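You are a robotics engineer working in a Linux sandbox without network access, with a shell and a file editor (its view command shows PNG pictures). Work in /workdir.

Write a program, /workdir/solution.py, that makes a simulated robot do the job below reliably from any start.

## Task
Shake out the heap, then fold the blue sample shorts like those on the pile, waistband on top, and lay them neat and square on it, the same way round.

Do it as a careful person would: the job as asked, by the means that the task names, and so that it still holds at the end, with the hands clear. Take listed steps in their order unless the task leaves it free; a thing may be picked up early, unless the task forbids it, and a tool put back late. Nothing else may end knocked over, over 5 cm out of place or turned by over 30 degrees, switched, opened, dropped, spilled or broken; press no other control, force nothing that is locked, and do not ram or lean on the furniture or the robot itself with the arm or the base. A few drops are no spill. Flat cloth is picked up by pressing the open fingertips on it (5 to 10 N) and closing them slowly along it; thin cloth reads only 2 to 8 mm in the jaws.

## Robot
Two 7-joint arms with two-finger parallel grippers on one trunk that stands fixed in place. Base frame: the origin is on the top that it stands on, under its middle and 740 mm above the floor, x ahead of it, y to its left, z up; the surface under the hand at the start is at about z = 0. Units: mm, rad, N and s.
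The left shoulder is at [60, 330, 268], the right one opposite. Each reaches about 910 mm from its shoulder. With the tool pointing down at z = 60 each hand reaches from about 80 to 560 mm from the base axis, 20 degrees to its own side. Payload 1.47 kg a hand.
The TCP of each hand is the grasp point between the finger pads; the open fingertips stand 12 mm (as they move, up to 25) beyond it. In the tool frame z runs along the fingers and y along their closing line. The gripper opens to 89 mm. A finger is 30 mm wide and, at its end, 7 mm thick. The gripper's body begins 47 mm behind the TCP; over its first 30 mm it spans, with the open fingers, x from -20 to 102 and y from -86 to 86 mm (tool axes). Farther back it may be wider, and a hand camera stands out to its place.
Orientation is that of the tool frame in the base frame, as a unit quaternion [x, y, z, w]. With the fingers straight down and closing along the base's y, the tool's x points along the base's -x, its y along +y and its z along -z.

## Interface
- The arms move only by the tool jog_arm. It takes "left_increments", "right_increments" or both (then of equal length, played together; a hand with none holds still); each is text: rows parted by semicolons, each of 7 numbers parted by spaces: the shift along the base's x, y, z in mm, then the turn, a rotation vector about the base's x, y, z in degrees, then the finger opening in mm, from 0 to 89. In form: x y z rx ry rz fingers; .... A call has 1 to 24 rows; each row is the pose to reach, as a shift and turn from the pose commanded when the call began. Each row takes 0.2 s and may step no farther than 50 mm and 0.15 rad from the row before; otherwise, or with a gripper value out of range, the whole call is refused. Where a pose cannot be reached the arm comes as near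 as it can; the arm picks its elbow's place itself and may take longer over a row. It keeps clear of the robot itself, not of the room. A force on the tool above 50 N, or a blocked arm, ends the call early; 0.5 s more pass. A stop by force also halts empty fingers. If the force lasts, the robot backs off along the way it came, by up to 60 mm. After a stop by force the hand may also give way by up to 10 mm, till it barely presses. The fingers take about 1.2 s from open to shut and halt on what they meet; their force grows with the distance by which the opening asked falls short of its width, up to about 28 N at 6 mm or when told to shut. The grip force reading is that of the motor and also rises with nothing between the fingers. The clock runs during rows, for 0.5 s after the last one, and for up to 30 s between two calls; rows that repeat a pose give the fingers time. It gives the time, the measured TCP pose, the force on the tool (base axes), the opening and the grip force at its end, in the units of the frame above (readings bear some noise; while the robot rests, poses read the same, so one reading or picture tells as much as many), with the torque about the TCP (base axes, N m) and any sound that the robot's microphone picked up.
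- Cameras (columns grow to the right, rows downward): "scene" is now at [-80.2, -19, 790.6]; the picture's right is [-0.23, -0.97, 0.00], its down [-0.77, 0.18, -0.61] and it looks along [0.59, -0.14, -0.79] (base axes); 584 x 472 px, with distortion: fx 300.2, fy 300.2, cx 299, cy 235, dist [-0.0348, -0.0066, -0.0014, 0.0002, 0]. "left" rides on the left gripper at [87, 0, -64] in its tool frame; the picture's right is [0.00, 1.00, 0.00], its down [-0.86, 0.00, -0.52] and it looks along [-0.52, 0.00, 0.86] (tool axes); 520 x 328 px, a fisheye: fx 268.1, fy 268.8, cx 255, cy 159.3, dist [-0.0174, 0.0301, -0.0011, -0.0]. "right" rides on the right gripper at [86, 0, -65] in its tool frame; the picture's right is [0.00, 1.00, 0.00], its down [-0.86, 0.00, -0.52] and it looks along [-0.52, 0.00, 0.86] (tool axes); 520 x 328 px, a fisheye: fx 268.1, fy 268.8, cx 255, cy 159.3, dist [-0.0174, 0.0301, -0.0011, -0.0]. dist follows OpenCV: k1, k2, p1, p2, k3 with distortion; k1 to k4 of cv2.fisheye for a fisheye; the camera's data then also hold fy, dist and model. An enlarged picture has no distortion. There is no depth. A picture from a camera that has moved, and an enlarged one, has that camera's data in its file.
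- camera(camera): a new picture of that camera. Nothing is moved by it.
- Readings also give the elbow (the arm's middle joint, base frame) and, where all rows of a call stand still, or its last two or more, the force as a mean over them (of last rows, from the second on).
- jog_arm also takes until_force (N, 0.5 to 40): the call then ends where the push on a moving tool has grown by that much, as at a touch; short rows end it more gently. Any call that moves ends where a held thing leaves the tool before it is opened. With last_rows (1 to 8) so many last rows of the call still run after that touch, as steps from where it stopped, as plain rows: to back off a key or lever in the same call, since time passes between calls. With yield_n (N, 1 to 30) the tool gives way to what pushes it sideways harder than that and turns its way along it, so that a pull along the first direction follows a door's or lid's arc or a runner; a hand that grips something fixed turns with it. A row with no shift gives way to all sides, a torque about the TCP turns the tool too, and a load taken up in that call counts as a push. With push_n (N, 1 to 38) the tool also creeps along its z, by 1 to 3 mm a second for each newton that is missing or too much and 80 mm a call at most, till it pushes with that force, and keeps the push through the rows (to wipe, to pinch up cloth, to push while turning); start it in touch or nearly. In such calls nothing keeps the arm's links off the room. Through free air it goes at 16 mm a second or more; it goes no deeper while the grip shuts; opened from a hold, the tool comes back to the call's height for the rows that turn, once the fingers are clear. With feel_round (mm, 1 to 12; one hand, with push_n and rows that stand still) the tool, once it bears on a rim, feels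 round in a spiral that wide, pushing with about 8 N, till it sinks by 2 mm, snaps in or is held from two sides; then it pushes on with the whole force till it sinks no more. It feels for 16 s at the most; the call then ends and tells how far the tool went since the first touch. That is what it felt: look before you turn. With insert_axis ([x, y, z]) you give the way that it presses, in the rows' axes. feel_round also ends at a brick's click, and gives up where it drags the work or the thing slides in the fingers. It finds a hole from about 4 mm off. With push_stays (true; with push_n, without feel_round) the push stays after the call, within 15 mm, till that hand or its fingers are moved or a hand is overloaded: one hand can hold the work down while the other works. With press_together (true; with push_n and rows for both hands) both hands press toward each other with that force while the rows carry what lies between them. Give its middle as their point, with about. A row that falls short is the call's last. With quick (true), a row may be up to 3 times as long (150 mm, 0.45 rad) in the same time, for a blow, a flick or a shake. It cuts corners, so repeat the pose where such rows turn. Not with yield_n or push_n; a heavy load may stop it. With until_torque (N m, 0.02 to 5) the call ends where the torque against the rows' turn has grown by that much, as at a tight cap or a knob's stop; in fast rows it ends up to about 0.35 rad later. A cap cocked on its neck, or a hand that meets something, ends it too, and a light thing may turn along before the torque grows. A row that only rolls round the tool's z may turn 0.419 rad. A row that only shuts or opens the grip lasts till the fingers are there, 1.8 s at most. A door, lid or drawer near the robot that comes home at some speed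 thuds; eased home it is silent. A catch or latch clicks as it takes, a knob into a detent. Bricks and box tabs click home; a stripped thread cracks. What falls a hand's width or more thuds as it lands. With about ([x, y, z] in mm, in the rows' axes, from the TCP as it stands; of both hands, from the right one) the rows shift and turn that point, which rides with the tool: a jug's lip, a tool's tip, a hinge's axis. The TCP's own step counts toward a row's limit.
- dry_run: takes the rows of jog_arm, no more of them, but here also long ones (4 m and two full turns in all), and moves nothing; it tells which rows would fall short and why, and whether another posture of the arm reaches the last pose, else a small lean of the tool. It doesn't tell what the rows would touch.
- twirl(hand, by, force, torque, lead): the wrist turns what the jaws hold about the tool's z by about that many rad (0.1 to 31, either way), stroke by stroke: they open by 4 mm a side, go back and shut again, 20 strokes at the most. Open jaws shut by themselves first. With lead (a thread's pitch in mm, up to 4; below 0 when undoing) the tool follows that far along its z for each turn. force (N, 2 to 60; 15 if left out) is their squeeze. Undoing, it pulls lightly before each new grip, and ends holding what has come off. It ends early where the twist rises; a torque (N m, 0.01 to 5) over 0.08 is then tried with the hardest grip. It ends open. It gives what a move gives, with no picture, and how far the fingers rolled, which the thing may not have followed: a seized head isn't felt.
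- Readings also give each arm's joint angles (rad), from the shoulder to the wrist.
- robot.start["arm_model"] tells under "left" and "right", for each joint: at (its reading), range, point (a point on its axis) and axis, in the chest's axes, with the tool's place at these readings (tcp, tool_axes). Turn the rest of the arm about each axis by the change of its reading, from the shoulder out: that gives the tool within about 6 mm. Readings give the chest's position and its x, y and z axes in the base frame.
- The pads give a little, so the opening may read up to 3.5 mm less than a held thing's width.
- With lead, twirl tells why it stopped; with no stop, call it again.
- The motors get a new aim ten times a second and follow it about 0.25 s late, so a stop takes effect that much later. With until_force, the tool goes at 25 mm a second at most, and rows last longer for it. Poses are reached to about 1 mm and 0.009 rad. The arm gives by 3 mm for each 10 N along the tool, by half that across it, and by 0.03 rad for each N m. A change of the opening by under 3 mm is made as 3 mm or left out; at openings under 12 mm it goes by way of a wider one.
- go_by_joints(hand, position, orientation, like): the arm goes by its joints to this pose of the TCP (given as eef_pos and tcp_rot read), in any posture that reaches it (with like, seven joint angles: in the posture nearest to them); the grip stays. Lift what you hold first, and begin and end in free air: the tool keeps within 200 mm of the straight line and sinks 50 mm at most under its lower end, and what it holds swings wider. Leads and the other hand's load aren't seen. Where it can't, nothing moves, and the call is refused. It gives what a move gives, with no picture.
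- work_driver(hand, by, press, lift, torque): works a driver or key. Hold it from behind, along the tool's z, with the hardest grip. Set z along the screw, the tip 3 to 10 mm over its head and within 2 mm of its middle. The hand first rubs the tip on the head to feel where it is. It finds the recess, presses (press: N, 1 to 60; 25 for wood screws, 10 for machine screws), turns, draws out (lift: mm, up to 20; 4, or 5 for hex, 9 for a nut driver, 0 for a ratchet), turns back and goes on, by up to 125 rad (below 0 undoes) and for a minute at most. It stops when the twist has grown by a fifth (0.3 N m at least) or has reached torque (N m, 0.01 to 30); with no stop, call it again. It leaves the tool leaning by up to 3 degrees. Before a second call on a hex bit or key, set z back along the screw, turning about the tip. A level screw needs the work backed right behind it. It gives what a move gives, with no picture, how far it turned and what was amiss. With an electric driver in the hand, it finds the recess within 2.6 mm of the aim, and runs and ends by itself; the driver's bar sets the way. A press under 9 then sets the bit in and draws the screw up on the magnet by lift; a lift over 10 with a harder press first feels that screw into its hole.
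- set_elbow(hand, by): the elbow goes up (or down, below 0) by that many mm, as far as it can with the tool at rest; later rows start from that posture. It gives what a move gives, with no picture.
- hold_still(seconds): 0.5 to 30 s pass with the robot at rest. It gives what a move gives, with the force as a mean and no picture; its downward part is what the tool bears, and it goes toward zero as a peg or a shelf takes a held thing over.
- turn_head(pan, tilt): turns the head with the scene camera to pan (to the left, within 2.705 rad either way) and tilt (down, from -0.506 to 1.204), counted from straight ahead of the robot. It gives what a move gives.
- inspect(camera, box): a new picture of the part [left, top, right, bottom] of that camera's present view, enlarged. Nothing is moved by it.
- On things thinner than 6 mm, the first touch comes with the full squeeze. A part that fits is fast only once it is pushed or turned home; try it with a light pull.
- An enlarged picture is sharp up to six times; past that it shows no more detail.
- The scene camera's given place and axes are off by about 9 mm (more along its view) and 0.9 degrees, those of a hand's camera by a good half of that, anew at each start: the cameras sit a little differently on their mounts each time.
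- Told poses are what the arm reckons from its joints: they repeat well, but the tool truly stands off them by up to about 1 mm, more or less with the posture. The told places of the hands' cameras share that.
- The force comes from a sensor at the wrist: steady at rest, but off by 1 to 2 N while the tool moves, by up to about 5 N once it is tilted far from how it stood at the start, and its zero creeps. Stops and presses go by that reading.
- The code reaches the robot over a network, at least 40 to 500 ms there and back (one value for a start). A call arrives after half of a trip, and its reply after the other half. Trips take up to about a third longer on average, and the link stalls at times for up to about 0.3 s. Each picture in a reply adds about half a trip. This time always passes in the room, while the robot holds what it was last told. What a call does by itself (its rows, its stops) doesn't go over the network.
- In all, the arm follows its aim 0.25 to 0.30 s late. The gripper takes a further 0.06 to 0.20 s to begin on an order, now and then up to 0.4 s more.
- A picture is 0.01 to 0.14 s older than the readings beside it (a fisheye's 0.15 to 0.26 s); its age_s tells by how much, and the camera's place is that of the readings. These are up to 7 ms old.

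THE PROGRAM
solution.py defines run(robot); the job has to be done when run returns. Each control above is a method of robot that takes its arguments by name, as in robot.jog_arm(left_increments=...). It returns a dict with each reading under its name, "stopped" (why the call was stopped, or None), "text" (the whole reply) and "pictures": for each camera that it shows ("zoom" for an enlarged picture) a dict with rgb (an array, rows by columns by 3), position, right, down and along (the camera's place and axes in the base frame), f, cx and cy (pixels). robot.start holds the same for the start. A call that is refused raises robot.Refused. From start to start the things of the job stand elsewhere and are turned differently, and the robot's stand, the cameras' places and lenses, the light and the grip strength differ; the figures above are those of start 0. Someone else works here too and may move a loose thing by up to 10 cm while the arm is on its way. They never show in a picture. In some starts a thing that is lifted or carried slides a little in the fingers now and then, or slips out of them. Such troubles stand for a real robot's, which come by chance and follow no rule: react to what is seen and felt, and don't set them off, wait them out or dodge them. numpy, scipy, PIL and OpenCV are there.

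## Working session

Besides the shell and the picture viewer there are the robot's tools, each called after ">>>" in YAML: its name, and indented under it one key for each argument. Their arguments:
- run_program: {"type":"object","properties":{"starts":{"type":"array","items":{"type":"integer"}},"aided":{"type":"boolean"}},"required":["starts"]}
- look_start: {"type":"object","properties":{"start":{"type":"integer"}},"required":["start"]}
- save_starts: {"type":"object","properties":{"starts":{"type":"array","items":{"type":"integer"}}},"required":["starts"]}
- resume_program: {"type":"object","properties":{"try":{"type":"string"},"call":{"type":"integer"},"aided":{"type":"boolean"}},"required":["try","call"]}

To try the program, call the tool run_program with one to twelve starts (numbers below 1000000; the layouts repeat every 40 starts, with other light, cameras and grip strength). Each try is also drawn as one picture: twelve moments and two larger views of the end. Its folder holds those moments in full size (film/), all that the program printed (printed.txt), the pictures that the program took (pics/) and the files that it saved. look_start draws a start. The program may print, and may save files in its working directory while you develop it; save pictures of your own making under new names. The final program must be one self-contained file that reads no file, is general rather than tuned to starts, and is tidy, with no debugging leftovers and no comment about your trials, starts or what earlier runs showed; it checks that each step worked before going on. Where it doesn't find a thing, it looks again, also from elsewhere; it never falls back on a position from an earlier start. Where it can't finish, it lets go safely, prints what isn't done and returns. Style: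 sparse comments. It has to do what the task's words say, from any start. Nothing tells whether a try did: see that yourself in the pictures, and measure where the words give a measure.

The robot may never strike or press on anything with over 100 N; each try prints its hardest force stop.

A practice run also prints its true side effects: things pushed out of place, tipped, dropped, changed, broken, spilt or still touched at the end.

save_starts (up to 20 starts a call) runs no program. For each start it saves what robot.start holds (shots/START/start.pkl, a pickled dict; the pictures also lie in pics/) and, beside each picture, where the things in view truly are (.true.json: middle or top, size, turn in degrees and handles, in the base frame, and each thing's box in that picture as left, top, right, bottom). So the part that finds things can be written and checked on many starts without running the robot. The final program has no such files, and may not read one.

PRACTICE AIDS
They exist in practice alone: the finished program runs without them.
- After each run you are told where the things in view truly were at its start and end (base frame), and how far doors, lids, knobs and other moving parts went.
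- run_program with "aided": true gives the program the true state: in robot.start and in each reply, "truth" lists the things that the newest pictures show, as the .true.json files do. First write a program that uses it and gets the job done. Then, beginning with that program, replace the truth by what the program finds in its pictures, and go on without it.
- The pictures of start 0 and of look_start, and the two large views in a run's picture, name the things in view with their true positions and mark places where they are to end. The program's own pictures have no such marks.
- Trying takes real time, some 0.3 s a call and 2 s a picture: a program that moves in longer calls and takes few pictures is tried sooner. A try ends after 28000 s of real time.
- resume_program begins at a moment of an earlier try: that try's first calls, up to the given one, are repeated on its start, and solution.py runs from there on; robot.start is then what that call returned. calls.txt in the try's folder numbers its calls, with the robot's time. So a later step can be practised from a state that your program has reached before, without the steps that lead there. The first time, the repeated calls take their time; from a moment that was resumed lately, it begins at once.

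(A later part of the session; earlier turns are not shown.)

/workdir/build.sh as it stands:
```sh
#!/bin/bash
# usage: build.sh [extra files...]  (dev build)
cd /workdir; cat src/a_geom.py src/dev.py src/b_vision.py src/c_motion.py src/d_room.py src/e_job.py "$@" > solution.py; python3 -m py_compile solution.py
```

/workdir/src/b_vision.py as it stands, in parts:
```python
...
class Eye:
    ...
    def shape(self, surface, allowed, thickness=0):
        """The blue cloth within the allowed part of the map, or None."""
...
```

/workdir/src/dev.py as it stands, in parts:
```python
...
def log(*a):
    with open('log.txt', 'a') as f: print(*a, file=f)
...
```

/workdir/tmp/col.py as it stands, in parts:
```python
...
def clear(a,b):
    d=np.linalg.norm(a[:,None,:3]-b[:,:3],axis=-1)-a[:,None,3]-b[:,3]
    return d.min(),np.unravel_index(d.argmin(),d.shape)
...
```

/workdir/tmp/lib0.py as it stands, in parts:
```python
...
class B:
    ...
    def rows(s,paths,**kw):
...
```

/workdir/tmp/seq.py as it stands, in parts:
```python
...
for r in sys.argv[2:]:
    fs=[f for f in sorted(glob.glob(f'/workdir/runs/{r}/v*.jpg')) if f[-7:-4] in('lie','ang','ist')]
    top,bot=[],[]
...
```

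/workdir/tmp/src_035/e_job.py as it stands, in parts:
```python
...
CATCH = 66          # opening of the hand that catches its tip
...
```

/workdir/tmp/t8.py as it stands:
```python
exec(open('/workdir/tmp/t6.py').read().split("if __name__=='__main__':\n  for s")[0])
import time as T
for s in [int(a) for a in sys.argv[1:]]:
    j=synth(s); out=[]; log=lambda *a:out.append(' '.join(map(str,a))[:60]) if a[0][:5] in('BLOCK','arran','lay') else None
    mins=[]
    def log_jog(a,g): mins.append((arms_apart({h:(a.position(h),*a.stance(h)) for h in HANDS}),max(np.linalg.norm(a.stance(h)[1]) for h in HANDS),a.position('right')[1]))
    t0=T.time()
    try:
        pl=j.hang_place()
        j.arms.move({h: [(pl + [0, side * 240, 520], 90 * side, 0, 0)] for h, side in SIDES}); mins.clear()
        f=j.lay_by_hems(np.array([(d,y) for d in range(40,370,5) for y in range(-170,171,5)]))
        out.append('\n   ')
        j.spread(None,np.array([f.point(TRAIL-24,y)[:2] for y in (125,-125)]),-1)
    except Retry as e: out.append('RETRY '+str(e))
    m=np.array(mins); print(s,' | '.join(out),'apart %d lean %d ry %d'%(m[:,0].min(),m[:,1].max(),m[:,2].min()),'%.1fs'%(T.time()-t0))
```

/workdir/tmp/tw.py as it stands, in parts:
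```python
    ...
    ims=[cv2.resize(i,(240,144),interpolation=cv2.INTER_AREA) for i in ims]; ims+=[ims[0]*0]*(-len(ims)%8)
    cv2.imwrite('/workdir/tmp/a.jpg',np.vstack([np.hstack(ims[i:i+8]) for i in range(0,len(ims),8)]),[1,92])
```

```bash
cd /workdir && for s in 5 205 3 22; do python3 tmp/t7.py $s > tmp/o.txt; grep -E "hang place|BLOCK|time|did not" tmp/o.txt; grep -oE "wall [0-9]+" tmp/o.txt | sort -k2 -n | head -1;  grep -oE "apart -?[0-9]+" tmp/o.txt | sort -k2 -n | head -1; grep -oE " e[0-9]+ " tmp/o.txt | sort -u | tr '\n' ' '; echo; done
sed -i "s/j.spread(None,/j.spread(type('S',(),{'share':1}),/" tmp/t8.py
python3 tmp/t8.py 0 5 105 205 9 109 209 19 219 39 239 30 230 2 3 4 7 15 22 35
```

```text
hang place [450. -50.   0.] 45.375
time
wall 130
apart 100
 e0  
hang place [450. -50.   0.] 45.46541637232909
time
wall 129
apart 100
 e0  
hang place [360.   0.   0.] 33.0
time
wall 138
apart 88
 e0  
hang place [360.   0.   0.] 33.0
time
wall 138
apart 88
 e0  
0 arrange 40 [{' [ 295. -125.    0.] 30.0 | lay (440, 240.0, 420) [ 295. -125.    0.] 30.0 | 
    | arrange 1 Non [460. -65.   0.] 10.0 | arrange 39 [{' [ 280. -170.    0.] 36.0 | lay (470, 149.99933633186518, 420) [ 280. -170.    0.] 36.0 apart 86 lean 43 ry -440 6.5s
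5 arrange 49 [{' [ 295. -170.    0.] 12.0 | lay (500, 240.0, 420) [ 295. -170.    0.] 12.0 | 
    | arrange 1 Non [460. -95.   0.] 10.0 | arrange 44 [{' [ 295. -185.    0.] 36.0 | lay (470, 149.99933633186515, 420) [ 295. -185.    0.] 36.0 apart 86 lean 45 ry -440 6.4s
105 arrange 71 [{' [310. -35.   0.] 42.0 | lay (380, 240.0, 420) [310. -35.   0.] 42.0 | 
    | arrange 2 Non [490. -50.   0.] 10.0 | arrange 77 [{' [ 310. -155.    0.] 42.0 | lay (470, 149.99933633186518, 420) [ 310. -155.    0.] 42.0 apart 86 lean 49 ry -440 6.4s
205 arrange 34 [{' [ 325. -155.    0.] 18.0 | lay (440, 240.0, 420) [ 325. -155.    0.] 18.0 | 
    | arrange 1 Non [460. -95.   0.] 10.0 | arrange 45 [{' [ 295. -185.    0.] 36.0 | lay (470, 149.99933633186518, 420) [ 295. -185.    0.] 36.0 apart 86 lean 42 ry -440 6.5s
9 arrange 41 [{' [ 295. -110.    0.] 30.0 | lay (440, 240.0, 420) [ 295. -110.    0.] 30.0 | 
    | arrange 1 Non [460. -65.   0.] 10.0 | arrange 39 [{' [ 295. -185.    0.] 36.0 | lay (470, 149.99933633186518, 420) [ 295. -185.    0.] 36.0 apart 86 lean 43 ry -440 6.2s
109 arrange 63 [{' [265. -20.   0.] 30.0 | lay (440, 240.0, 420) [265. -20.   0.] 30.0 | 
    | arrange 2 Non [490. -35.   0.] 10.0 | arrange 59 [{' [ 265. -110.    0.] 42.0 | lay (470, 149.99933633186518, 420) [ 265. -110.    0.] 42.0 apart 86 lean 45 ry -440 6.0s
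209 arrange 31 [{' [ 325. -155.    0.] 18.0 | lay (440, 240.0, 420) [ 325. -155.    0.] 18.0 | 
    | arrange 1 Non [460. -65.   0.] 10.0 | arrange 40 [{' [ 295. -185.    0.] 36.0 | lay (470, 149.99933633186518, 420) [ 295. -185.    0.] 36.0 apart 86 lean 42 ry -440 5.8s
19 arrange 49 [{' [ 295. -170.    0.] 12.0 | lay (500, 240.0, 420) [ 295. -170.    0.] 12.0 | 
    | arrange 1 Non [460. -95.   0.] 10.0 | arrange 44 [{' [ 325. -245.    0.] 42.0 | lay (470, 149.99933633186515, 420) [ 325. -245.    0.] 42.0 apart 86 lean 45 ry -440 5.8s
219 arrange 36 [{' [ 325. -155.    0.] 18.0 | lay (440, 240.0, 420) [ 325. -155.    0.] 18.0 | 
    | arrange 1 Non [460. -95.   0.] 10.0 | arrange 46 [{' [ 310. -215.    0.] 42.0 | lay (470, 149.99933633186518, 420) [ 310. -215.    0.] 42.0 apart 86 lean 43 ry -440 5.7s
39 arrange 50 [{' [ 295. -170.    0.] 12.0 | lay (500, 240.0, 420) [ 295. -170.    0.] 12.0 | 
    | arrange 1 Non [ 460. -110.    0.] 10.0 | arrange 45 [{' [ 310. -230.    0.] 42.0 | lay (470, 149.99933633186515, 420) [ 310. -230.    0.] 42.0 apart 86 lean 45 ry -440 5.8s
239 arrange 45 [{' [ 325. -155.    0.] 18.0 | lay (440, 240.0, 420) [ 325. -155.    0.] 18.0 | 
    | arrange 1 Non [ 460. -110.    0.] 10.0 | arrange 46 [{' [ 310. -230.    0.] 42.0 | lay (470, 149.99933633186518, 420) [ 310. -230.    0.] 42.0 apart 86 lean 42 ry -440 5.7s
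30 arrange 46 [{' [ 295. -170.    0.] 12.0 | lay (500, 240.0, 420) [ 295. -170.    0.] 12.0 | 
    | arrange 1 Non [460. -65.   0.] 10.0 | arrange 41 [{' [ 325. -245.    0.] 42.0 | lay (470, 149.99933633186515, 420) [ 325. -245.    0.] 42.0 apart 86 lean 45 ry -440 5.5s
230 arrange 31 [{' [ 325. -155.    0.] 18.0 | lay (440, 240.0, 420) [ 325. -155.    0.] 18.0 | 
    | arrange 1 Non [460. -65.   0.] 10.0 | arrange 42 [{' [ 295. -185.    0.] 36.0 | lay (470, 149.99933633186518, 420) [ 295. -185.    0.] 36.0 apart 86 lean 42 ry -440 5.4s
2 arrange 7 [{' [250. -20.   0.] 0.0 | lay (380, 240.0, 420) [250. -20.   0.] 0.0 | 
    | arrange 0 Non [370. -80.   0.] 0.0 | arrange 14 [{' [190. -50.   0.] 0.0 | lay (430, 150.0, 420) [190. -50.   0.] 0.0 apart 86 lean 16 ry -440 5.6s
3 arrange 10 [{' [ 250. -170.    0.] 0.0 | lay (380, 240.0, 420) [ 250. -170.    0.] 0.0 | 
    | arrange 0 Non [ 370. -110.    0.] 0.0 | arrange 25 [{' [190. -95.   0.] 6.0 | lay (470, 150.0, 420) [190. -95.   0.] 6.0 apart 86 lean 22 ry -440 5.7s
4 arrange 7 [{' [250. -35.   0.] 0.0 | lay (380, 240.0, 420) [250. -35.   0.] 0.0 | 
    | arrange 0 Non [370. -80.   0.] 0.0 | arrange 15 [{' [190. -95.   0.] 6.0 | lay (470, 150.0, 420) [190. -95.   0.] 6.0 apart 86 lean 18 ry -440 5.8s
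7 arrange 10 [{' [ 235. -170.    0.] 6.0 | lay (440, 240.0, 420) [ 235. -170.    0.] 6.0 | 
    | arrange 0 Non [370. -80.   0.] 0.0 | arrange 18 [{' [190. -65.   0.] 0.0 | lay (430, 150.0, 420) [190. -65.   0.] 0.0 apart 86 lean 20 ry -440 5.9s
15 arrange 10 [{' [ 235. -170.    0.] 6.0 | lay (440, 240.0, 420) [ 235. -170.    0.] 6.0 | 
    | arrange 0 Non [370. -80.   0.] 0.0 | arrange 23 [{' [190. -80.   0.] 0.0 | lay (430, 150.0, 420) [190. -80.   0.] 0.0 apart 86 lean 20 ry -440 5.9s
22 arrange 10 [{' [ 250. -170.    0.] 0.0 | lay (380, 240.0, 420) [ 250. -170.    0.] 0.0 | 
    | arrange 0 Non [370. -95.   0.] 0.0 | arrange 26 [{' [190. -95.   0.] 6.0 | lay (470, 150.0, 420) [190. -95.   0.] 6.0 apart 86 lean 22 ry -440 6.1s
35 arrange 10 [{' [ 235. -170.    0.] 6.0 | lay (440, 240.0, 420) [ 235. -170.    0.] 6.0 | 
    | arrange 0 Non [370. -80.   0.] 0.0 | arrange 24 [{' [190. -95.   0.] 6.0 | lay (470, 150.0, 420) [190. -95.   0.] 6.0 apart 86 lean 20 ry -440 6.0s
```

```bash
cd /workdir && echo "_LIMIT[0] = 185" > tmp/x5.py && ./build.sh tmp/x5.py
```

```text
(no output)
```

>>> run_program:
  starts: [120,121,122,123,124,125,126,127,128,129,130,131]
  aided: true

```text
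start 120: the program ran to its end; ended at 310 s after 185 calls; force stops 0; side effects: none; picture: runs/036_start120/film.png
truly, at the start (base frame, mm): blue sample shorts middle [487.0, -187.0, 32.0], its own corners (two of the hem, then the upper outer ends) [[429.0, -187.0, 1.0], [539.0, -257.0, 2.0], [549.0, -198.0, 2.0], [460.0, -95.0, 1.0]], the middle of its top edge [565.0, -114.0, 4.0], 23% lying open; folded shorts middle [239.0, 113.0, 30.0], turned 153.0 degrees; folded shorts middle [242.0, 105.0, 14.0], turned 151.0 degrees; sample board middle [241.0, 107.0, 3.0], turned 152.0 degrees
truly, at the end (base frame, mm): blue sample shorts middle [250.0, 117.0, 49.0], its own corners (two of the hem, then the upper outer ends) [[115.0, 160.0, 43.0], [119.0, 125.0, 45.0], [174.0, 11.0, 39.0], [159.0, 32.0, 65.0]], the middle of its top edge [277.0, -35.0, 71.0], 32% lying open
The shorts lie folded on the pile.

start 121: the program ran to its end; ended at 206 s after 131 calls; force stops 0; side effects: none; picture: runs/036_start121/film.png
truly, at the start (base frame, mm): blue sample shorts middle [524.0, -144.0, 28.0], its own corners (two of the hem, then the upper outer ends) [[550.0, -163.0, 1.0], [476.0, -102.0, 1.0], [492.0, -101.0, 15.0], [528.0, -96.0, 1.0]], the middle of its top edge [456.0, -100.0, 41.0], 24% lying open; folded shorts middle [234.0, 145.0, 30.0], turned 150.0 degrees; folded shorts middle [236.0, 137.0, 14.0], turned 148.0 degrees; sample board middle [236.0, 139.0, 3.0], turned 149.0 degrees; graded nest leaflet middle [578.0, -790.0, 120.0], turned 135.0 degrees
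truly, at the end (base frame, mm): blue sample shorts middle [446.0, -80.0, 10.0], its own corners (two of the hem, then the upper outer ends) [[409.0, 77.0, 6.0], [611.0, 115.0, 14.0], [310.0, -128.0, 22.0], [281.0, -199.0, 7.0]], the middle of its top edge [371.0, -262.0, 20.0], 55% lying open
Trying again: the halves do not lie on each other.
Not done: the shorts are not folded on the pile, as time.

start 122: the program ran to its end; ended at 231 s after 168 calls; force stops 0; side effects: none; picture: runs/036_start122/film.png
truly, at the start (base frame, mm): blue sample shorts middle [317.0, -167.0, 28.0], its own corners (two of the hem, then the upper outer ends) [[313.0, -135.0, 1.0], [321.0, -231.0, 1.0], [310.0, -221.0, 15.0], [281.0, -198.0, 1.0]], the middle of its top edge [335.0, -247.0, 41.0], 24% lying open
truly, at the end (base frame, mm): blue sample shorts middle [305.0, -84.0, 9.0], its own corners (two of the hem, then the upper outer ends) [[200.0, 90.0, 21.0], [271.0, -292.0, 24.0], [486.0, -205.0, 19.0], [450.0, 80.0, 23.0]], the middle of its top edge [480.0, -63.0, 2.0], 70% lying open; folded shorts middle [375.0, 301.0, 30.0], turned 92.0 degrees; folded shorts middle [370.0, 295.0, 14.0], turned 90.0 degrees; sample board middle [371.0, 296.0, 3.0], turned 91.0 degrees
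Trying again: the cloth slipped out of the fingers.
Not done: the shorts are not folded on the pile, as time.

start 123: the program ran to its end; ended at 190 s after 141 calls; force stops 1, the hardest at 50 N; side effects: none; picture: runs/036_start123/film.png
truly, at the start (base frame, mm): blue sample shorts middle [311.0, -177.0, 32.0], its own corners (two of the hem, then the upper outer ends) [[271.0, -136.0, 1.0], [299.0, -263.0, 2.0], [348.0, -228.0, 2.0], [358.0, -92.0, 1.0]], the middle of its top edge [419.0, -180.0, 4.0], 23% lying open; folded shorts middle [306.0, 154.0, 30.0], turned 82.0 degrees; folded shorts middle [299.0, 148.0, 14.0], turned 80.0 degrees; sample board middle [301.0, 149.0, 3.0], turned 81.0 degrees
truly, at the end (base frame, mm): blue sample shorts middle [310.0, 131.0, 49.0], its own corners (two of the hem, then the upper outer ends) [[313.0, 254.0, 39.0], [287.0, 268.0, 46.0], [187.0, 192.0, 32.0], [196.0, 177.0, 62.0]], the middle of its top edge [167.0, 40.0, 50.0], 31% lying open
Trying again: the folded shorts are not square with the pile.
Not done: the shorts are not folded on the pile, as time.

start 124: the program ran to its end; ended at 215 s after 141 calls; force stops 0; side effects: none; picture: runs/036_start124/film.png
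truly, at the start (base frame, mm): blue sample shorts middle [324.0, -163.0, 32.0], its own corners (two of the hem, then the upper outer ends) [[365.0, -204.0, 1.0], [337.0, -77.0, 2.0], [288.0, -112.0, 2.0], [278.0, -248.0, 1.0]], the middle of its top edge [217.0, -160.0, 4.0], 23% lying open; folded shorts middle [306.0, 280.0, 30.0], turned 74.0 degrees; folded shorts middle [299.0, 276.0, 14.0], turned 72.0 degrees; sample board middle [301.0, 277.0, 3.0], turned 73.0 degrees
truly, at the end (base frame, mm): blue sample shorts middle [308.0, 254.0, 48.0], its own corners (two of the hem, then the upper outer ends) [[299.0, 393.0, 48.0], [286.0, 386.0, 54.0], [189.0, 316.0, 38.0], [215.0, 326.0, 68.0]], the middle of its top edge [166.0, 187.0, 68.0], 31% lying open; folded shorts middle [307.0, 280.0, 30.0], turned 74.0 degrees; folded shorts middle [300.0, 276.0, 14.0], turned 72.0 degrees; sample board middle [301.0, 277.0, 3.0], turned 73.0 degrees
Trying again: the folded shorts are not square with the pile.
Not done: the shorts are not folded on the pile, as time.

start 125: the program ran to its end; ended at 232 s after 138 calls; force stops 0; side effects: none; picture: runs/036_start125/film.png
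truly, at the start (base frame, mm): blue sample shorts middle [522.0, -133.0, 32.0], its own corners (two of the hem, then the upper outer ends) [[579.0, -134.0, 1.0], [470.0, -64.0, 2.0], [460.0, -123.0, 2.0], [549.0, -226.0, 1.0]], the middle of its top edge [443.0, -207.0, 4.0], 23% lying open; folded shorts middle [288.0, 97.0, 30.0], turned 146.0 degrees; folded shorts middle [290.0, 89.0, 14.0], turned 143.0 degrees; sample board middle [290.0, 91.0, 3.0], turned 145.0 degrees
truly, at the end (base frame, mm): blue sample shorts middle [298.0, 101.0, 50.0], its own corners (two of the hem, then the upper outer ends) [[170.0, 147.0, 52.0], [195.0, 148.0, 39.0], [234.0, -7.0, 77.0], [202.0, 2.0, 37.0]], the middle of its top edge [192.0, 117.0, 71.0], 33% lying open
Trying again: the fold is not neat.
Not done: the shorts are not folded on the pile, as time.

start 126: the program ran to its end; ended at 292 s after 240 calls; force stops 0; side effects: none; picture: runs/036_start126/film.png
truly, at the start (base frame, mm): blue sample shorts middle [317.0, -167.0, 28.0], its own corners (two of the hem, then the upper outer ends) [[313.0, -135.0, 1.0], [321.0, -231.0, 1.0], [310.0, -221.0, 15.0], [281.0, -198.0, 1.0]], the middle of its top edge [335.0, -247.0, 41.0], 24% lying open
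truly, at the end (base frame, mm): blue sample shorts middle [407.0, 263.0, 48.0], its own corners (two of the hem, then the upper outer ends) [[351.0, 392.0, 39.0], [331.0, 383.0, 41.0], [277.0, 269.0, 31.0], [295.0, 271.0, 54.0]], the middle of its top edge [306.0, 147.0, 72.0], 32% lying open; folded shorts middle [399.0, 283.0, 30.0], turned 100.0 degrees; folded shorts middle [394.0, 276.0, 14.0], turned 98.0 degrees; sample board middle [395.0, 278.0, 3.0], turned 99.0 degrees
Trying again: the hanging tip could not be caught.
The shorts lie folded on the pile.

start 127: the program ran to its end; ended at 214 s after 153 calls; force stops 0; side effects: none; picture: runs/036_start127/film.png
truly, at the start (base frame, mm): blue sample shorts middle [324.0, -163.0, 32.0], its own corners (two of the hem, then the upper outer ends) [[365.0, -204.0, 1.0], [337.0, -77.0, 2.0], [288.0, -112.0, 2.0], [278.0, -248.0, 1.0]], the middle of its top edge [217.0, -160.0, 4.0], 23% lying open; folded shorts middle [325.0, 227.0, 30.0], turned 66.0 degrees; folded shorts middle [317.0, 224.0, 14.0], turned 63.0 degrees
truly, at the end (base frame, mm): blue sample shorts middle [362.0, -57.0, 10.0], its own corners (two of the hem, then the upper outer ends) [[579.0, -29.0, 5.0], [561.0, -200.0, 10.0], [286.0, 77.0, 5.0], [254.0, 109.0, 22.0]], the middle of its top edge [165.0, 0.0, 17.0], 55% lying open; folded shorts middle [325.0, 227.0, 30.0], turned 66.0 degrees; folded shorts middle [317.0, 224.0, 14.0], turned 63.0 degrees; sample board middle [319.0, 224.0, 3.0], turned 65.0 degrees
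Trying again: the halves do not lie on each other.
Not done: the shorts are not folded on the pile, as time.

start 128: the program ran to its end; ended at 239 s after 156 calls; force stops 0; side effects: none; picture: runs/036_start128/film.png
truly, at the start (base frame, mm): blue sample shorts middle [489.0, -180.0, 28.0], its own corners (two of the hem, then the upper outer ends) [[515.0, -199.0, 1.0], [441.0, -138.0, 1.0], [456.0, -137.0, 15.0], [493.0, -132.0, 1.0]], the middle of its top edge [420.0, -136.0, 41.0], 24% lying open; folded shorts middle [213.0, 167.0, 30.0], turned 135.0 degrees; folded shorts middle [214.0, 159.0, 14.0], turned 133.0 degrees; sample board middle [214.0, 160.0, 3.0], turned 134.0 degrees
truly, at the end (base frame, mm): blue sample shorts middle [224.0, 165.0, 49.0], its own corners (two of the hem, then the upper outer ends) [[94.0, 223.0, 48.0], [120.0, 241.0, 40.0], [115.0, 117.0, 63.0], [122.0, 84.0, 40.0]], the middle of its top edge [212.0, 11.0, 63.0], 31% lying open
The shorts lie folded on the pile.

start 129: the program ran to its end; ended at 216 s after 143 calls; force stops 0; side effects: none; picture: runs/036_start129/film.png
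truly, at the start (base frame, mm): blue sample shorts middle [522.0, -134.0, 32.0], its own corners (two of the hem, then the upper outer ends) [[579.0, -134.0, 1.0], [469.0, -64.0, 2.0], [460.0, -123.0, 2.0], [548.0, -226.0, 1.0]], the middle of its top edge [443.0, -207.0, 4.0], 23% lying open; folded shorts middle [255.0, 119.0, 30.0], turned 116.0 degrees; folded shorts middle [252.0, 111.0, 14.0], turned 113.0 degrees; sample board middle [253.0, 112.0, 3.0], turned 115.0 degrees; graded nest leaflet middle [578.0, -791.0, 120.0], turned 135.0 degrees
truly, at the end (base frame, mm): blue sample shorts middle [272.0, 103.0, 48.0], its own corners (two of the hem, then the upper outer ends) [[189.0, 209.0, 41.0], [176.0, 201.0, 48.0], [156.0, 54.0, 45.0], [150.0, 83.0, 58.0]], the middle of its top edge [215.0, -43.0, 53.0], 32% lying open
Trying again: the folded shorts are not square with the pile.
Not done: the shorts are not folded on the pile, as time.

start 130: the program ran to its end; ended at 242 s after 153 calls; force stops 0; side effects: none; picture: runs/036_start130/film.png
truly, at the start (base frame, mm): blue sample shorts middle [311.0, -177.0, 32.0], its own corners (two of the hem, then the upper outer ends) [[271.0, -136.0, 1.0], [299.0, -263.0, 2.0], [348.0, -228.0, 2.0], [358.0, -92.0, 1.0]], the middle of its top edge [419.0, -181.0, 4.0], 23% lying open; folded shorts middle [301.0, 263.0, 30.0], turned 67.0 degrees; folded shorts middle [294.0, 259.0, 14.0], turned 65.0 degrees; sample board middle [295.0, 260.0, 3.0], turned 66.0 degrees
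truly, at the end (base frame, mm): blue sample shorts middle [298.0, 237.0, 49.0], its own corners (two of the hem, then the upper outer ends) [[295.0, 360.0, 49.0], [301.0, 379.0, 59.0], [195.0, 308.0, 34.0], [219.0, 327.0, 58.0]], the middle of its top edge [156.0, 193.0, 67.0], 30% lying open; folded shorts middle [302.0, 263.0, 30.0], turned 67.0 degrees; folded shorts middle [294.0, 259.0, 14.0], turned 65.0 degrees; sample board middle [295.0, 260.0, 3.0], turned 66.0 degrees
The shorts lie folded on the pile.

start 131: the program ran to its end; ended at 219 s after 139 calls; force stops 0; side effects: none; picture: runs/036_start131/film.png
truly, at the start (base frame, mm): blue sample shorts middle [484.0, -177.0, 28.0], its own corners (two of the hem, then the upper outer ends) [[458.0, -157.0, 1.0], [532.0, -219.0, 1.0], [516.0, -220.0, 15.0], [480.0, -225.0, 1.0]], the middle of its top edge [553.0, -221.0, 41.0], 24% lying open; folded shorts middle [213.0, 156.0, 30.0], turned 159.0 degrees; folded shorts middle [217.0, 149.0, 14.0], turned 156.0 degrees; sample board middle [216.0, 151.0, 3.0], turned 158.0 degrees
truly, at the end (base frame, mm): blue sample shorts middle [391.0, -163.0, 30.0], its own corners (two of the hem, then the upper outer ends) [[319.0, -101.0, 2.0], [361.0, -145.0, 1.0], [432.0, -147.0, 3.0], [458.0, -236.0, 8.0]], the middle of its top edge [512.0, -92.0, 20.0], 23% lying open
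Trying again: the hands did not get where they should.
Not done: the shorts are not folded on the pile, as time.
```

```bash
cd /workdir && cat > tmp/sum.sh <<'EOF'
#!/bin/bash
# one-line story of each try of a batch
cd /workdir
for d in $(ls -d runs/$1_start* | sort -t t -k3 -n); do echo "== $d"; grep -E "^(STEP|RETRY|take|HANG|lay |variant|BLOCKED|widths|hem|band|half mis|end box|packet|CATCH|BOTTOM)" $d/log.txt | sed -E 's/np.int64//g; s/[()]//g; s/STEP open_out after call ([0-9]+) t ([0-9]+)\.[0-9]/o\2/; s/STEP ([a-z]+) after call ([0-9]+) t ([0-9]+)\.[0-9]/\U\1\E@\2 t\3/; s/take share //; s/^lay .*/lay/; s/^(HANG ..).*/\1/; s/HANG //; s/CATCH ([0-9]+) w ([0-9.]+) g.*/c\2/; s/BOTTOM/B/; s/, / /g; s/ \[0 0\]//; s/ +/ /g; s/\.\]/]/g; s/\. / /g; s/\[ /[/g' | tr '\n' ';' | sed 's/;/; /g'; echo; done
EOF
tmp/sum.sh 036; grep -h "^TIP" runs/036_start*/log.txt | sed 's/ \+/ /g'
```

```text
== runs/036_start120
o19; take one 0.29; --; c2.4; HH; B 457 [155 190 210 240 230]; -H; c3.6; WH; B 519 [155 195 230 250 260]; W-; c2.4; WH; B 495 [175 155 175 195 180]; -H; c2.7; HH; B 504 [375 375 375 385 385]; lay; o176; take waist 0.66 247 side -1; WW; lay; HALVE@140 t222; band 285; hems [377 382] [18 -42]; hems [378 378] [14 14]; hem 378; widths waist 5.3 legs 4.4; STACK@167 t270; half misfit 5.5 astray 29 fold 223 width 0 227 slant 3.7; INSPECT@181 t307; end box [-112 -121] [130 121]; packet [-18 6 0 6] misfit 3.7 astray 7 turn -2.1; 
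== runs/036_start121
o18; take one 0.28; --; c8.6; -H; B 445 [105 145 180 215 190]; -H; c2.9; HH; B 499 [325 330 335 335 330]; lay; o104; take waist 0.83 265 side -1; WW; lay; HALVE@93 t144; band 293; hems [384 384] [3 -43]; hems [388 388] [-0 -0]; hem 386; widths waist 4.7 legs 4.0; STACK@121 t196; half misfit 14.5 astray 101 fold 221 width 1 255 slant 0.0; RETRY the halves do not lie on each other; o202; 
== runs/036_start122
o18; take one 0.27; -W; c2.4; H-; B 440 [335 205 215 205 175]; H-; c1.6; RETRY the cloth slipped out of the fingers; o102; take one 0.25; --; c2.4; -H; B 415 [275 350 360 345 340]; -H; c0.0; c1.6; HH; B 525 [190 225 240 290 295]; H-; c7.6; HH; B 558 [375 395 405 400 345]; lay; o227; 
== runs/036_start123
o16; take one 0.25; --; c1.9; -H; B 443 [145 195 225 250 265]; -H; c2.9; HH; B 539 [360 390 370 370 385]; lay; o84; take waist 0.69 242 side -1; WW; lay; HALVE@91 t117; band 277; hems [370 370] [4 -36]; hems [367 367] [1 1]; hem 367; widths waist 6.0 legs 4.8; STACK@118 t157; half misfit 6.2 astray 18 fold 226 width 8 219 slant 4.0; INSPECT@132 t183; end box [-131 -118] [107 129]; packet [2 3 -22 14] misfit 6.5 astray 18 turn -5.7; RETRY the folded shorts are not square with the pile; o187; 
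== runs/036_start124
o18; take one 0.29; --; c2.8; -H; B 221 [150 255 295 370 405]; -H; c1.6; HH; B 514 [365 365 365 375 365]; lay; o94; take waist 0.49 255 side -1; WW; lay; HALVE@91 t128; band 290; hems [373 375] [18 -22]; hems [371 371] [15 15]; hem 371; widths waist 8.7 legs 4.0; STACK@118 t177; half misfit 6.1 astray 22 fold 223 width 4 228 slant 2.1; INSPECT@132 t206; end box [-130 -112] [108 118]; packet [1 -3 -22 3] misfit 4.7 astray 3 turn -1.8; RETRY the folded shorts are not square with the pile; o211; 
== runs/036_start125
o19; take one 0.29; -W; c2.4; HW; B 377 [240 220 170 140 125]; H-; c3.2; HH; B 505 [390 380 385 380 350]; lay; o106; take waist 0.74 250 side -1; WW; lay; HALVE@89 t146; band 292; hems [380 381] [28 -33]; hems [379 379] [25 25]; hem 377; widths waist 2.8 legs 4.1; STACK@116 t194; half misfit 9.0 astray 31 fold 226 width 7 228 slant 5.0; INSPECT@129 t222; end box [-137 -114] [122 128]; packet [7 -1 -7 13] misfit 6.7 astray 29 turn -1.8; RETRY the fold is not neat; o228; 
== runs/036_start126
o15; take one 0.27; -W; c6.9; H-; B 450 [250 175 175 155 155]; H-; c0.0; c0.0; c0.5; RETRY the hanging tip could not be caught; o110; take one 0.25; W-; c3.2; WH; B 461 [140 185 290 275 285]; -H; c2.3; HH; B 496 [385 380 390 390 370]; lay; o183; take waist 0.58 233 side -1; WW; lay; HALVE@186 t214; band 288; hems [375 371] [26 -26]; hems [378 372] [29 3]; hems [372 372] [7 7]; hem 372; widths waist 6.0 legs 3.9; STACK@222 t264; half misfit 5.4 astray 33 fold 224 width 3 220 slant 4.2; INSPECT@236 t291; end box [-128 -113] [119 125]; packet [-2 -2 -11 10] misfit 3.6 astray 10 turn -3.3; 
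== runs/036_start127
o17; take one 0.29; --; c3.1; -H; B 233 [185 200 190 180 185]; -H; c2.0; HH; B 473 [250 255 240 215 190]; H-; c2.5; HH; B 503 [395 405 385 380 420]; lay; o121; take waist 0.66 226 side -1; WW; lay; HALVE@118 t158; band 276; hems [366 371] [33 -13]; hems [372 372] [-10 -10]; hem 370; widths waist 6.7 legs 8.4; STACK@145 t206; half misfit 12.0 astray 94 fold 210 width 18 308 slant 0.0; RETRY the halves do not lie on each other; o211; 
== runs/036_start128
o17; take one 0.28; --; c2.8; -H; B 452 [145 180 210 240 245]; -H; c1.0; c3.1; HH; B 509 [335 315 300 295 295]; lay; o115; take waist 0.71 251 side -1; WW; lay; HALVE@108 t159; band 301; hems [384 384] [25 -44]; hems [379 379] [22 22]; hem 379; widths waist 5.9 legs 3.8; STACK@136 t208; half misfit 5.0 astray 14 fold 218 width 2 221 slant 3.6; INSPECT@150 t237; end box [-118 -113] [140 119]; packet [-12 -2 10 4] misfit 4.3 astray 7 turn -1.5; 
== runs/036_start129
o16; take one 0.29; --; c2.8; -H; B 300 [150 195 230 255 280]; -H; c1.9; HH; B 524 [320 330 335 335 310]; lay; o97; take waist 0.76 251 side -1; WW; lay; HALVE@93 t134; band 276; hems [367 367] [32 -26]; hems [360 360] [-23 -23]; hem 360; widths waist 5.6 legs 4.0; STACK@121 t182; half misfit 6.8 astray 23 fold 226 width 3 222 slant 3.1; INSPECT@134 t208; end box [-145 -114] [122 116]; packet [15 -1 -8 1] misfit 4.3 astray 16 turn 0.2; RETRY the folded shorts are not square with the pile; o212; 
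== runs/036_start130
o18; take one 0.26; --; c2.1; HH; B 444 [165 220 260 305 330]; -H; c0.0; c2.5; HH; B 523 [395 420 400 395 410]; lay; o118; take waist 0.65 237 side -1; WW; lay; HALVE@107 t160; band 284; hems [366 372] [22 -25]; hems [372 372] [19 19]; hem 372; widths waist 5.1 legs 4.0; STACK@135 t212; half misfit 5.3 astray 14 fold 219 width 2 228 slant 4.0; INSPECT@149 t240; end box [-124 -111] [116 119]; packet [-5 -4 -13 4] misfit 5.4 astray 6 turn -2.6; 
== runs/036_start131
o16; take one 0.28; --; c2.3; -H; B 467 [230 295 345 385 325]; -H; c2.7; HH; B 512 [270 280 290 285 285]; lay; o95; take waist 0.76 258 side -1; WW; lay; HALVE@94 t138; band 300; hems [381 379] [25 -34]; hems [376 376] [21 21]; hem 376; widths waist 8.0 legs 4.0; STACK@121 t184; half misfit 5.6 astray 31 fold 222 width 20 214 slant 3.6; BLOCKED arms -1 {'left': array[165 170 136] np.float64-25.385232330739598 array[-21 2 0] 'right': array[298 107 136] np.float64-25.0613536543769 array[-36 -16 0]}; RETRY the hands did not get where they should; BLOCKED arms -1 {'left': array[211 170 293] np.float64-15.723273285903076 array[-6 -10 0] 'right': array[267 22 265] -25.124199698448134 array[-30 -29 0]}; BLOCKED arms -1 {'left': array[211 170 293] np.float64-15.723273285903076 array[-6 -10 0] 'right': array[267 22 265] -25.124199698448134 array[-30 -29 0]}; BLOCKED arms -1 {'left': array[211 170 293] np.float64-15.723273285903076 array[-6 -10 0] 'right': array[267 22 265] -25.124199698448134 array[-30 -29 0]}; o216; 
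TIP left views 9 L 466 est-true H [-5. 1. 3.] off [73. 45.] second W [-103. 4. 82.] swing [ 5. 13. 1.]
TIP right views 8 L 533 est-true H [ -3. -11. -1.] off [-1. 73.] second W [ 25. -11. 27.] swing [12. 7. 0.]
TIP left views 8 L 497 est-true H [-4. -2. 2.] off [ -54. -113.] second W [ 75. 163. 266.] swing [18. 8. 2.]
TIP right views 9 L 511 est-true H [ 3. -5. -1.] off [-35. 112.] second W [ 56. -18. 34.] swing [22. 17. 3.]
TIP left views 9 L 458 est-true H [ 9. -2. -3.] off [-32. 54.] second W [ 92. -6. 140.] swing [10. 14. 1.]
TIP right views 9 L 508 est-true H [ 6. 12. -4.] off [-92. 15.] second W [99. 75. 16.] swing [13. 41. 2.]
TIP right views 9 L 454 est-true H [ 2. 4. -2.] off [-51. -7.] second W [ 26. 95. 148.] swing [10. 9. 2.]
TIP left views 9 L 514 est-true H [-7. 8. -7.] off [ 7. 16.] second W [ 11. -132. 27.] swing [26. 15. 3.]
TIP left views 9 L 424 est-true H [ 7. -15. -5.] off [ 6. -67.] second W [-51. 83. 35.] swing [2. 5. 0.]
TIP right views 8 L 543 est-true H [ 2. 5. -3.] off [-50. -7.] second W [ 15. 108. 36.] swing [15. 28. 1.]
TIP right views 8 L 545 est-true H [ 2. -2. -4.] off [-48. -9.] second W [ 7. 100. 38.] swing [15. 14. 1.]
TIP left views 9 L 574 est-true H [ -1. -11. -7.] off [-19. 30.] second W [ 20. -46. 23.] swing [35. 25. 4.]
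TIP left views 9 L 449 est-true H [-8. 22. -1.] off [62. 56.] second W [-97. -20. 87.] swing [6. 8. 0.]
TIP right views 8 L 552 est-true H [ 11. -14. 8.] off [52. 48.] second W [-99. 13. 32.] swing [29. 40. 2.]
TIP left views 10 L 234 est-true H [ 3. -14. 4.] off [-36. 14.] second W [ 7. -60. 15.] swing [1. 1. 0.]
TIP right views 8 L 530 est-true H [-3. 7. -2.] off [-20. 39.] second W [ 0. -96. 37.] swing [27. 9. 1.]
TIP right views 8 L 392 est-true H [ 4. -3. 7.] off [-37. -10.] second H [112. 77. 160.] swing [9. 9. 0.]
TIP left views 8 L 518 est-true H [-8. -3. -2.] off [-30. 44.] second W [ 77. -51. 27.] swing [65. 18. 1.]
TIP right views 9 L 461 est-true H [ 6. 10. -1.] off [-71. 31.] second W [ 63. 68. 154.] swing [5. 5. 1.]
TIP left views 9 L 499 est-true H [-5. 30. 4.] off [-2. 31.] second W [ 17. -139. 20.] swing [42. 4. 2.]
TIP left views 8 L 499 est-true H [-1. 15. 3.] off [ 1. 33.] second W [ 20. -127. 16.] swing [72. 70. 8.]
TIP left views 8 L 503 est-true H [-4. 27. 3.] off [ 4. 22.] second W [ 19. -116. 18.] swing [17. 19. 2.]
TIP left views 10 L 476 est-true H [ 9. 18. 2.] off [ -4. -66.] second H [ 1. 116. 228.] swing [14. 4. 0.]
TIP right views 13 L 507 est-true H [ 6. 17. -1.] off [-23. 70.] second W [ -2. -45. 54.] swing [13. 6. 1.]
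TIP left views 10 L 246 est-true H [ 2. -10. -0.] off [-47. 10.] second W [ 18. -52. 14.] swing [3. 1. 1.]
TIP right views 10 L 484 est-true H [ 6. -8. -3.] off [12. 88.] second W [ 4. -133. 268.] swing [12. 12. 2.]
TIP left views 8 L 519 est-true H [ -9. -15. -2.] off [34. -2.] second W [-82. 54. 32.] swing [ 46. 132. 6.]
TIP left views 9 L 467 est-true H [ 2. -2. -6.] off [-48. 7.] second W [ 85. 45. 143.] swing [ 7. 10. 2.]
TIP right views 8 L 529 est-true H [ 5. 4. -4.] off [-95. 15.] second W [104. -64. 19.] swing [19. 82. 5.]
TIP right views 8 L 524 est-true H [11. 13. -6.] off [-93. 18.] second W [ 95. -69. 12.] swing [ 6. 19. 1.]
TIP left views 10 L 306 est-true H [ 1. 7. -3.] off [ 41. -78.] second W [-4. 62. 10.] swing [9. 3. 1.]
TIP right views 8 L 541 est-true H [-5. -7. -1.] off [-8. 20.] second W [ 40. 101. 43.] swing [24. 11. 0.]
TIP left views 9 L 453 est-true H [ -4. -12. -0.] off [41. 76.] second W [-84. -52. 89.] swing [10. 3. 1.]
TIP right views 8 L 546 est-true H [-0. -3. 1.] off [-23. -19.] second W [-30. 72. 41.] swing [29. 11. 1.]
TIP right views 8 L 545 est-true H [-3. 6. 2.] off [ 4. -21.] second W [-61. 64. 37.] swing [27. 15. 2.]
TIP left views 9 L 482 est-true H [ 2. 3. -7.] off [ 19. -36.] second W [ 44. 86. 110.] swing [10. 5. 1.]
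TIP right views 8 L 521 est-true H [ 1. 3. -1.] off [-88. 20.] second W [108. -37. 31.] swing [14. 56. 2.]
```

```bash
cd /workdir && cat > tmp/ohe.py <<'EOF'
import cv2,glob,sys,numpy as np
# usage: ohe.py H RUN... : open, last legs, half, end of each pass
H=int(sys.argv[1]); rows=[]
for r in sys.argv[2:]:
    cur={}
    def flush():
        if cur: 
            row=np.hstack([cur.get(k,np.zeros((H,H,3),np.uint8)) for k in ('open','legs','half','end')]); cv2.putText(row,r[-3:],(3,H-8),0,0.8,(0,0,255),2); rows.append(row); cur.clear()
    for f in sorted(glob.glob(f'/workdir/runs/{r}/v*.jpg'),key=lambda f:int(f.split('/')[-1][1:].split('_')[0])):
        k=f.split('_')[-1][:-4]
        if k not in ('open','legs','half','end'): continue
        if k=='open': flush()
        im=cv2.imread(f)
        if k in('open','legs'): im=im[40:780,30:770]
        s=H/max(im.shape[:2]); im=cv2.resize(im,None,fx=s,fy=s,interpolation=cv2.INTER_AREA); cur[k]=np.pad(im,((0,H-im.shape[0]),(0,H-im.shape[1]),(0,0)))
    flush()
cv2.imwrite('/workdir/tmp/a.jpg',np.vstack(rows),[1,90])
EOF
python3 tmp/ohe.py 400 036_start12{0,1,3,4}; cp tmp/a.jpg tmp/a1.jpg; python3 tmp/ohe.py 400 036_start12{5,6,7,8}; cp tmp/a.jpg tmp/a2.jpg; python3 tmp/ohe.py 400 036_start1{29,30,31}
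```

```text
(no output)
```

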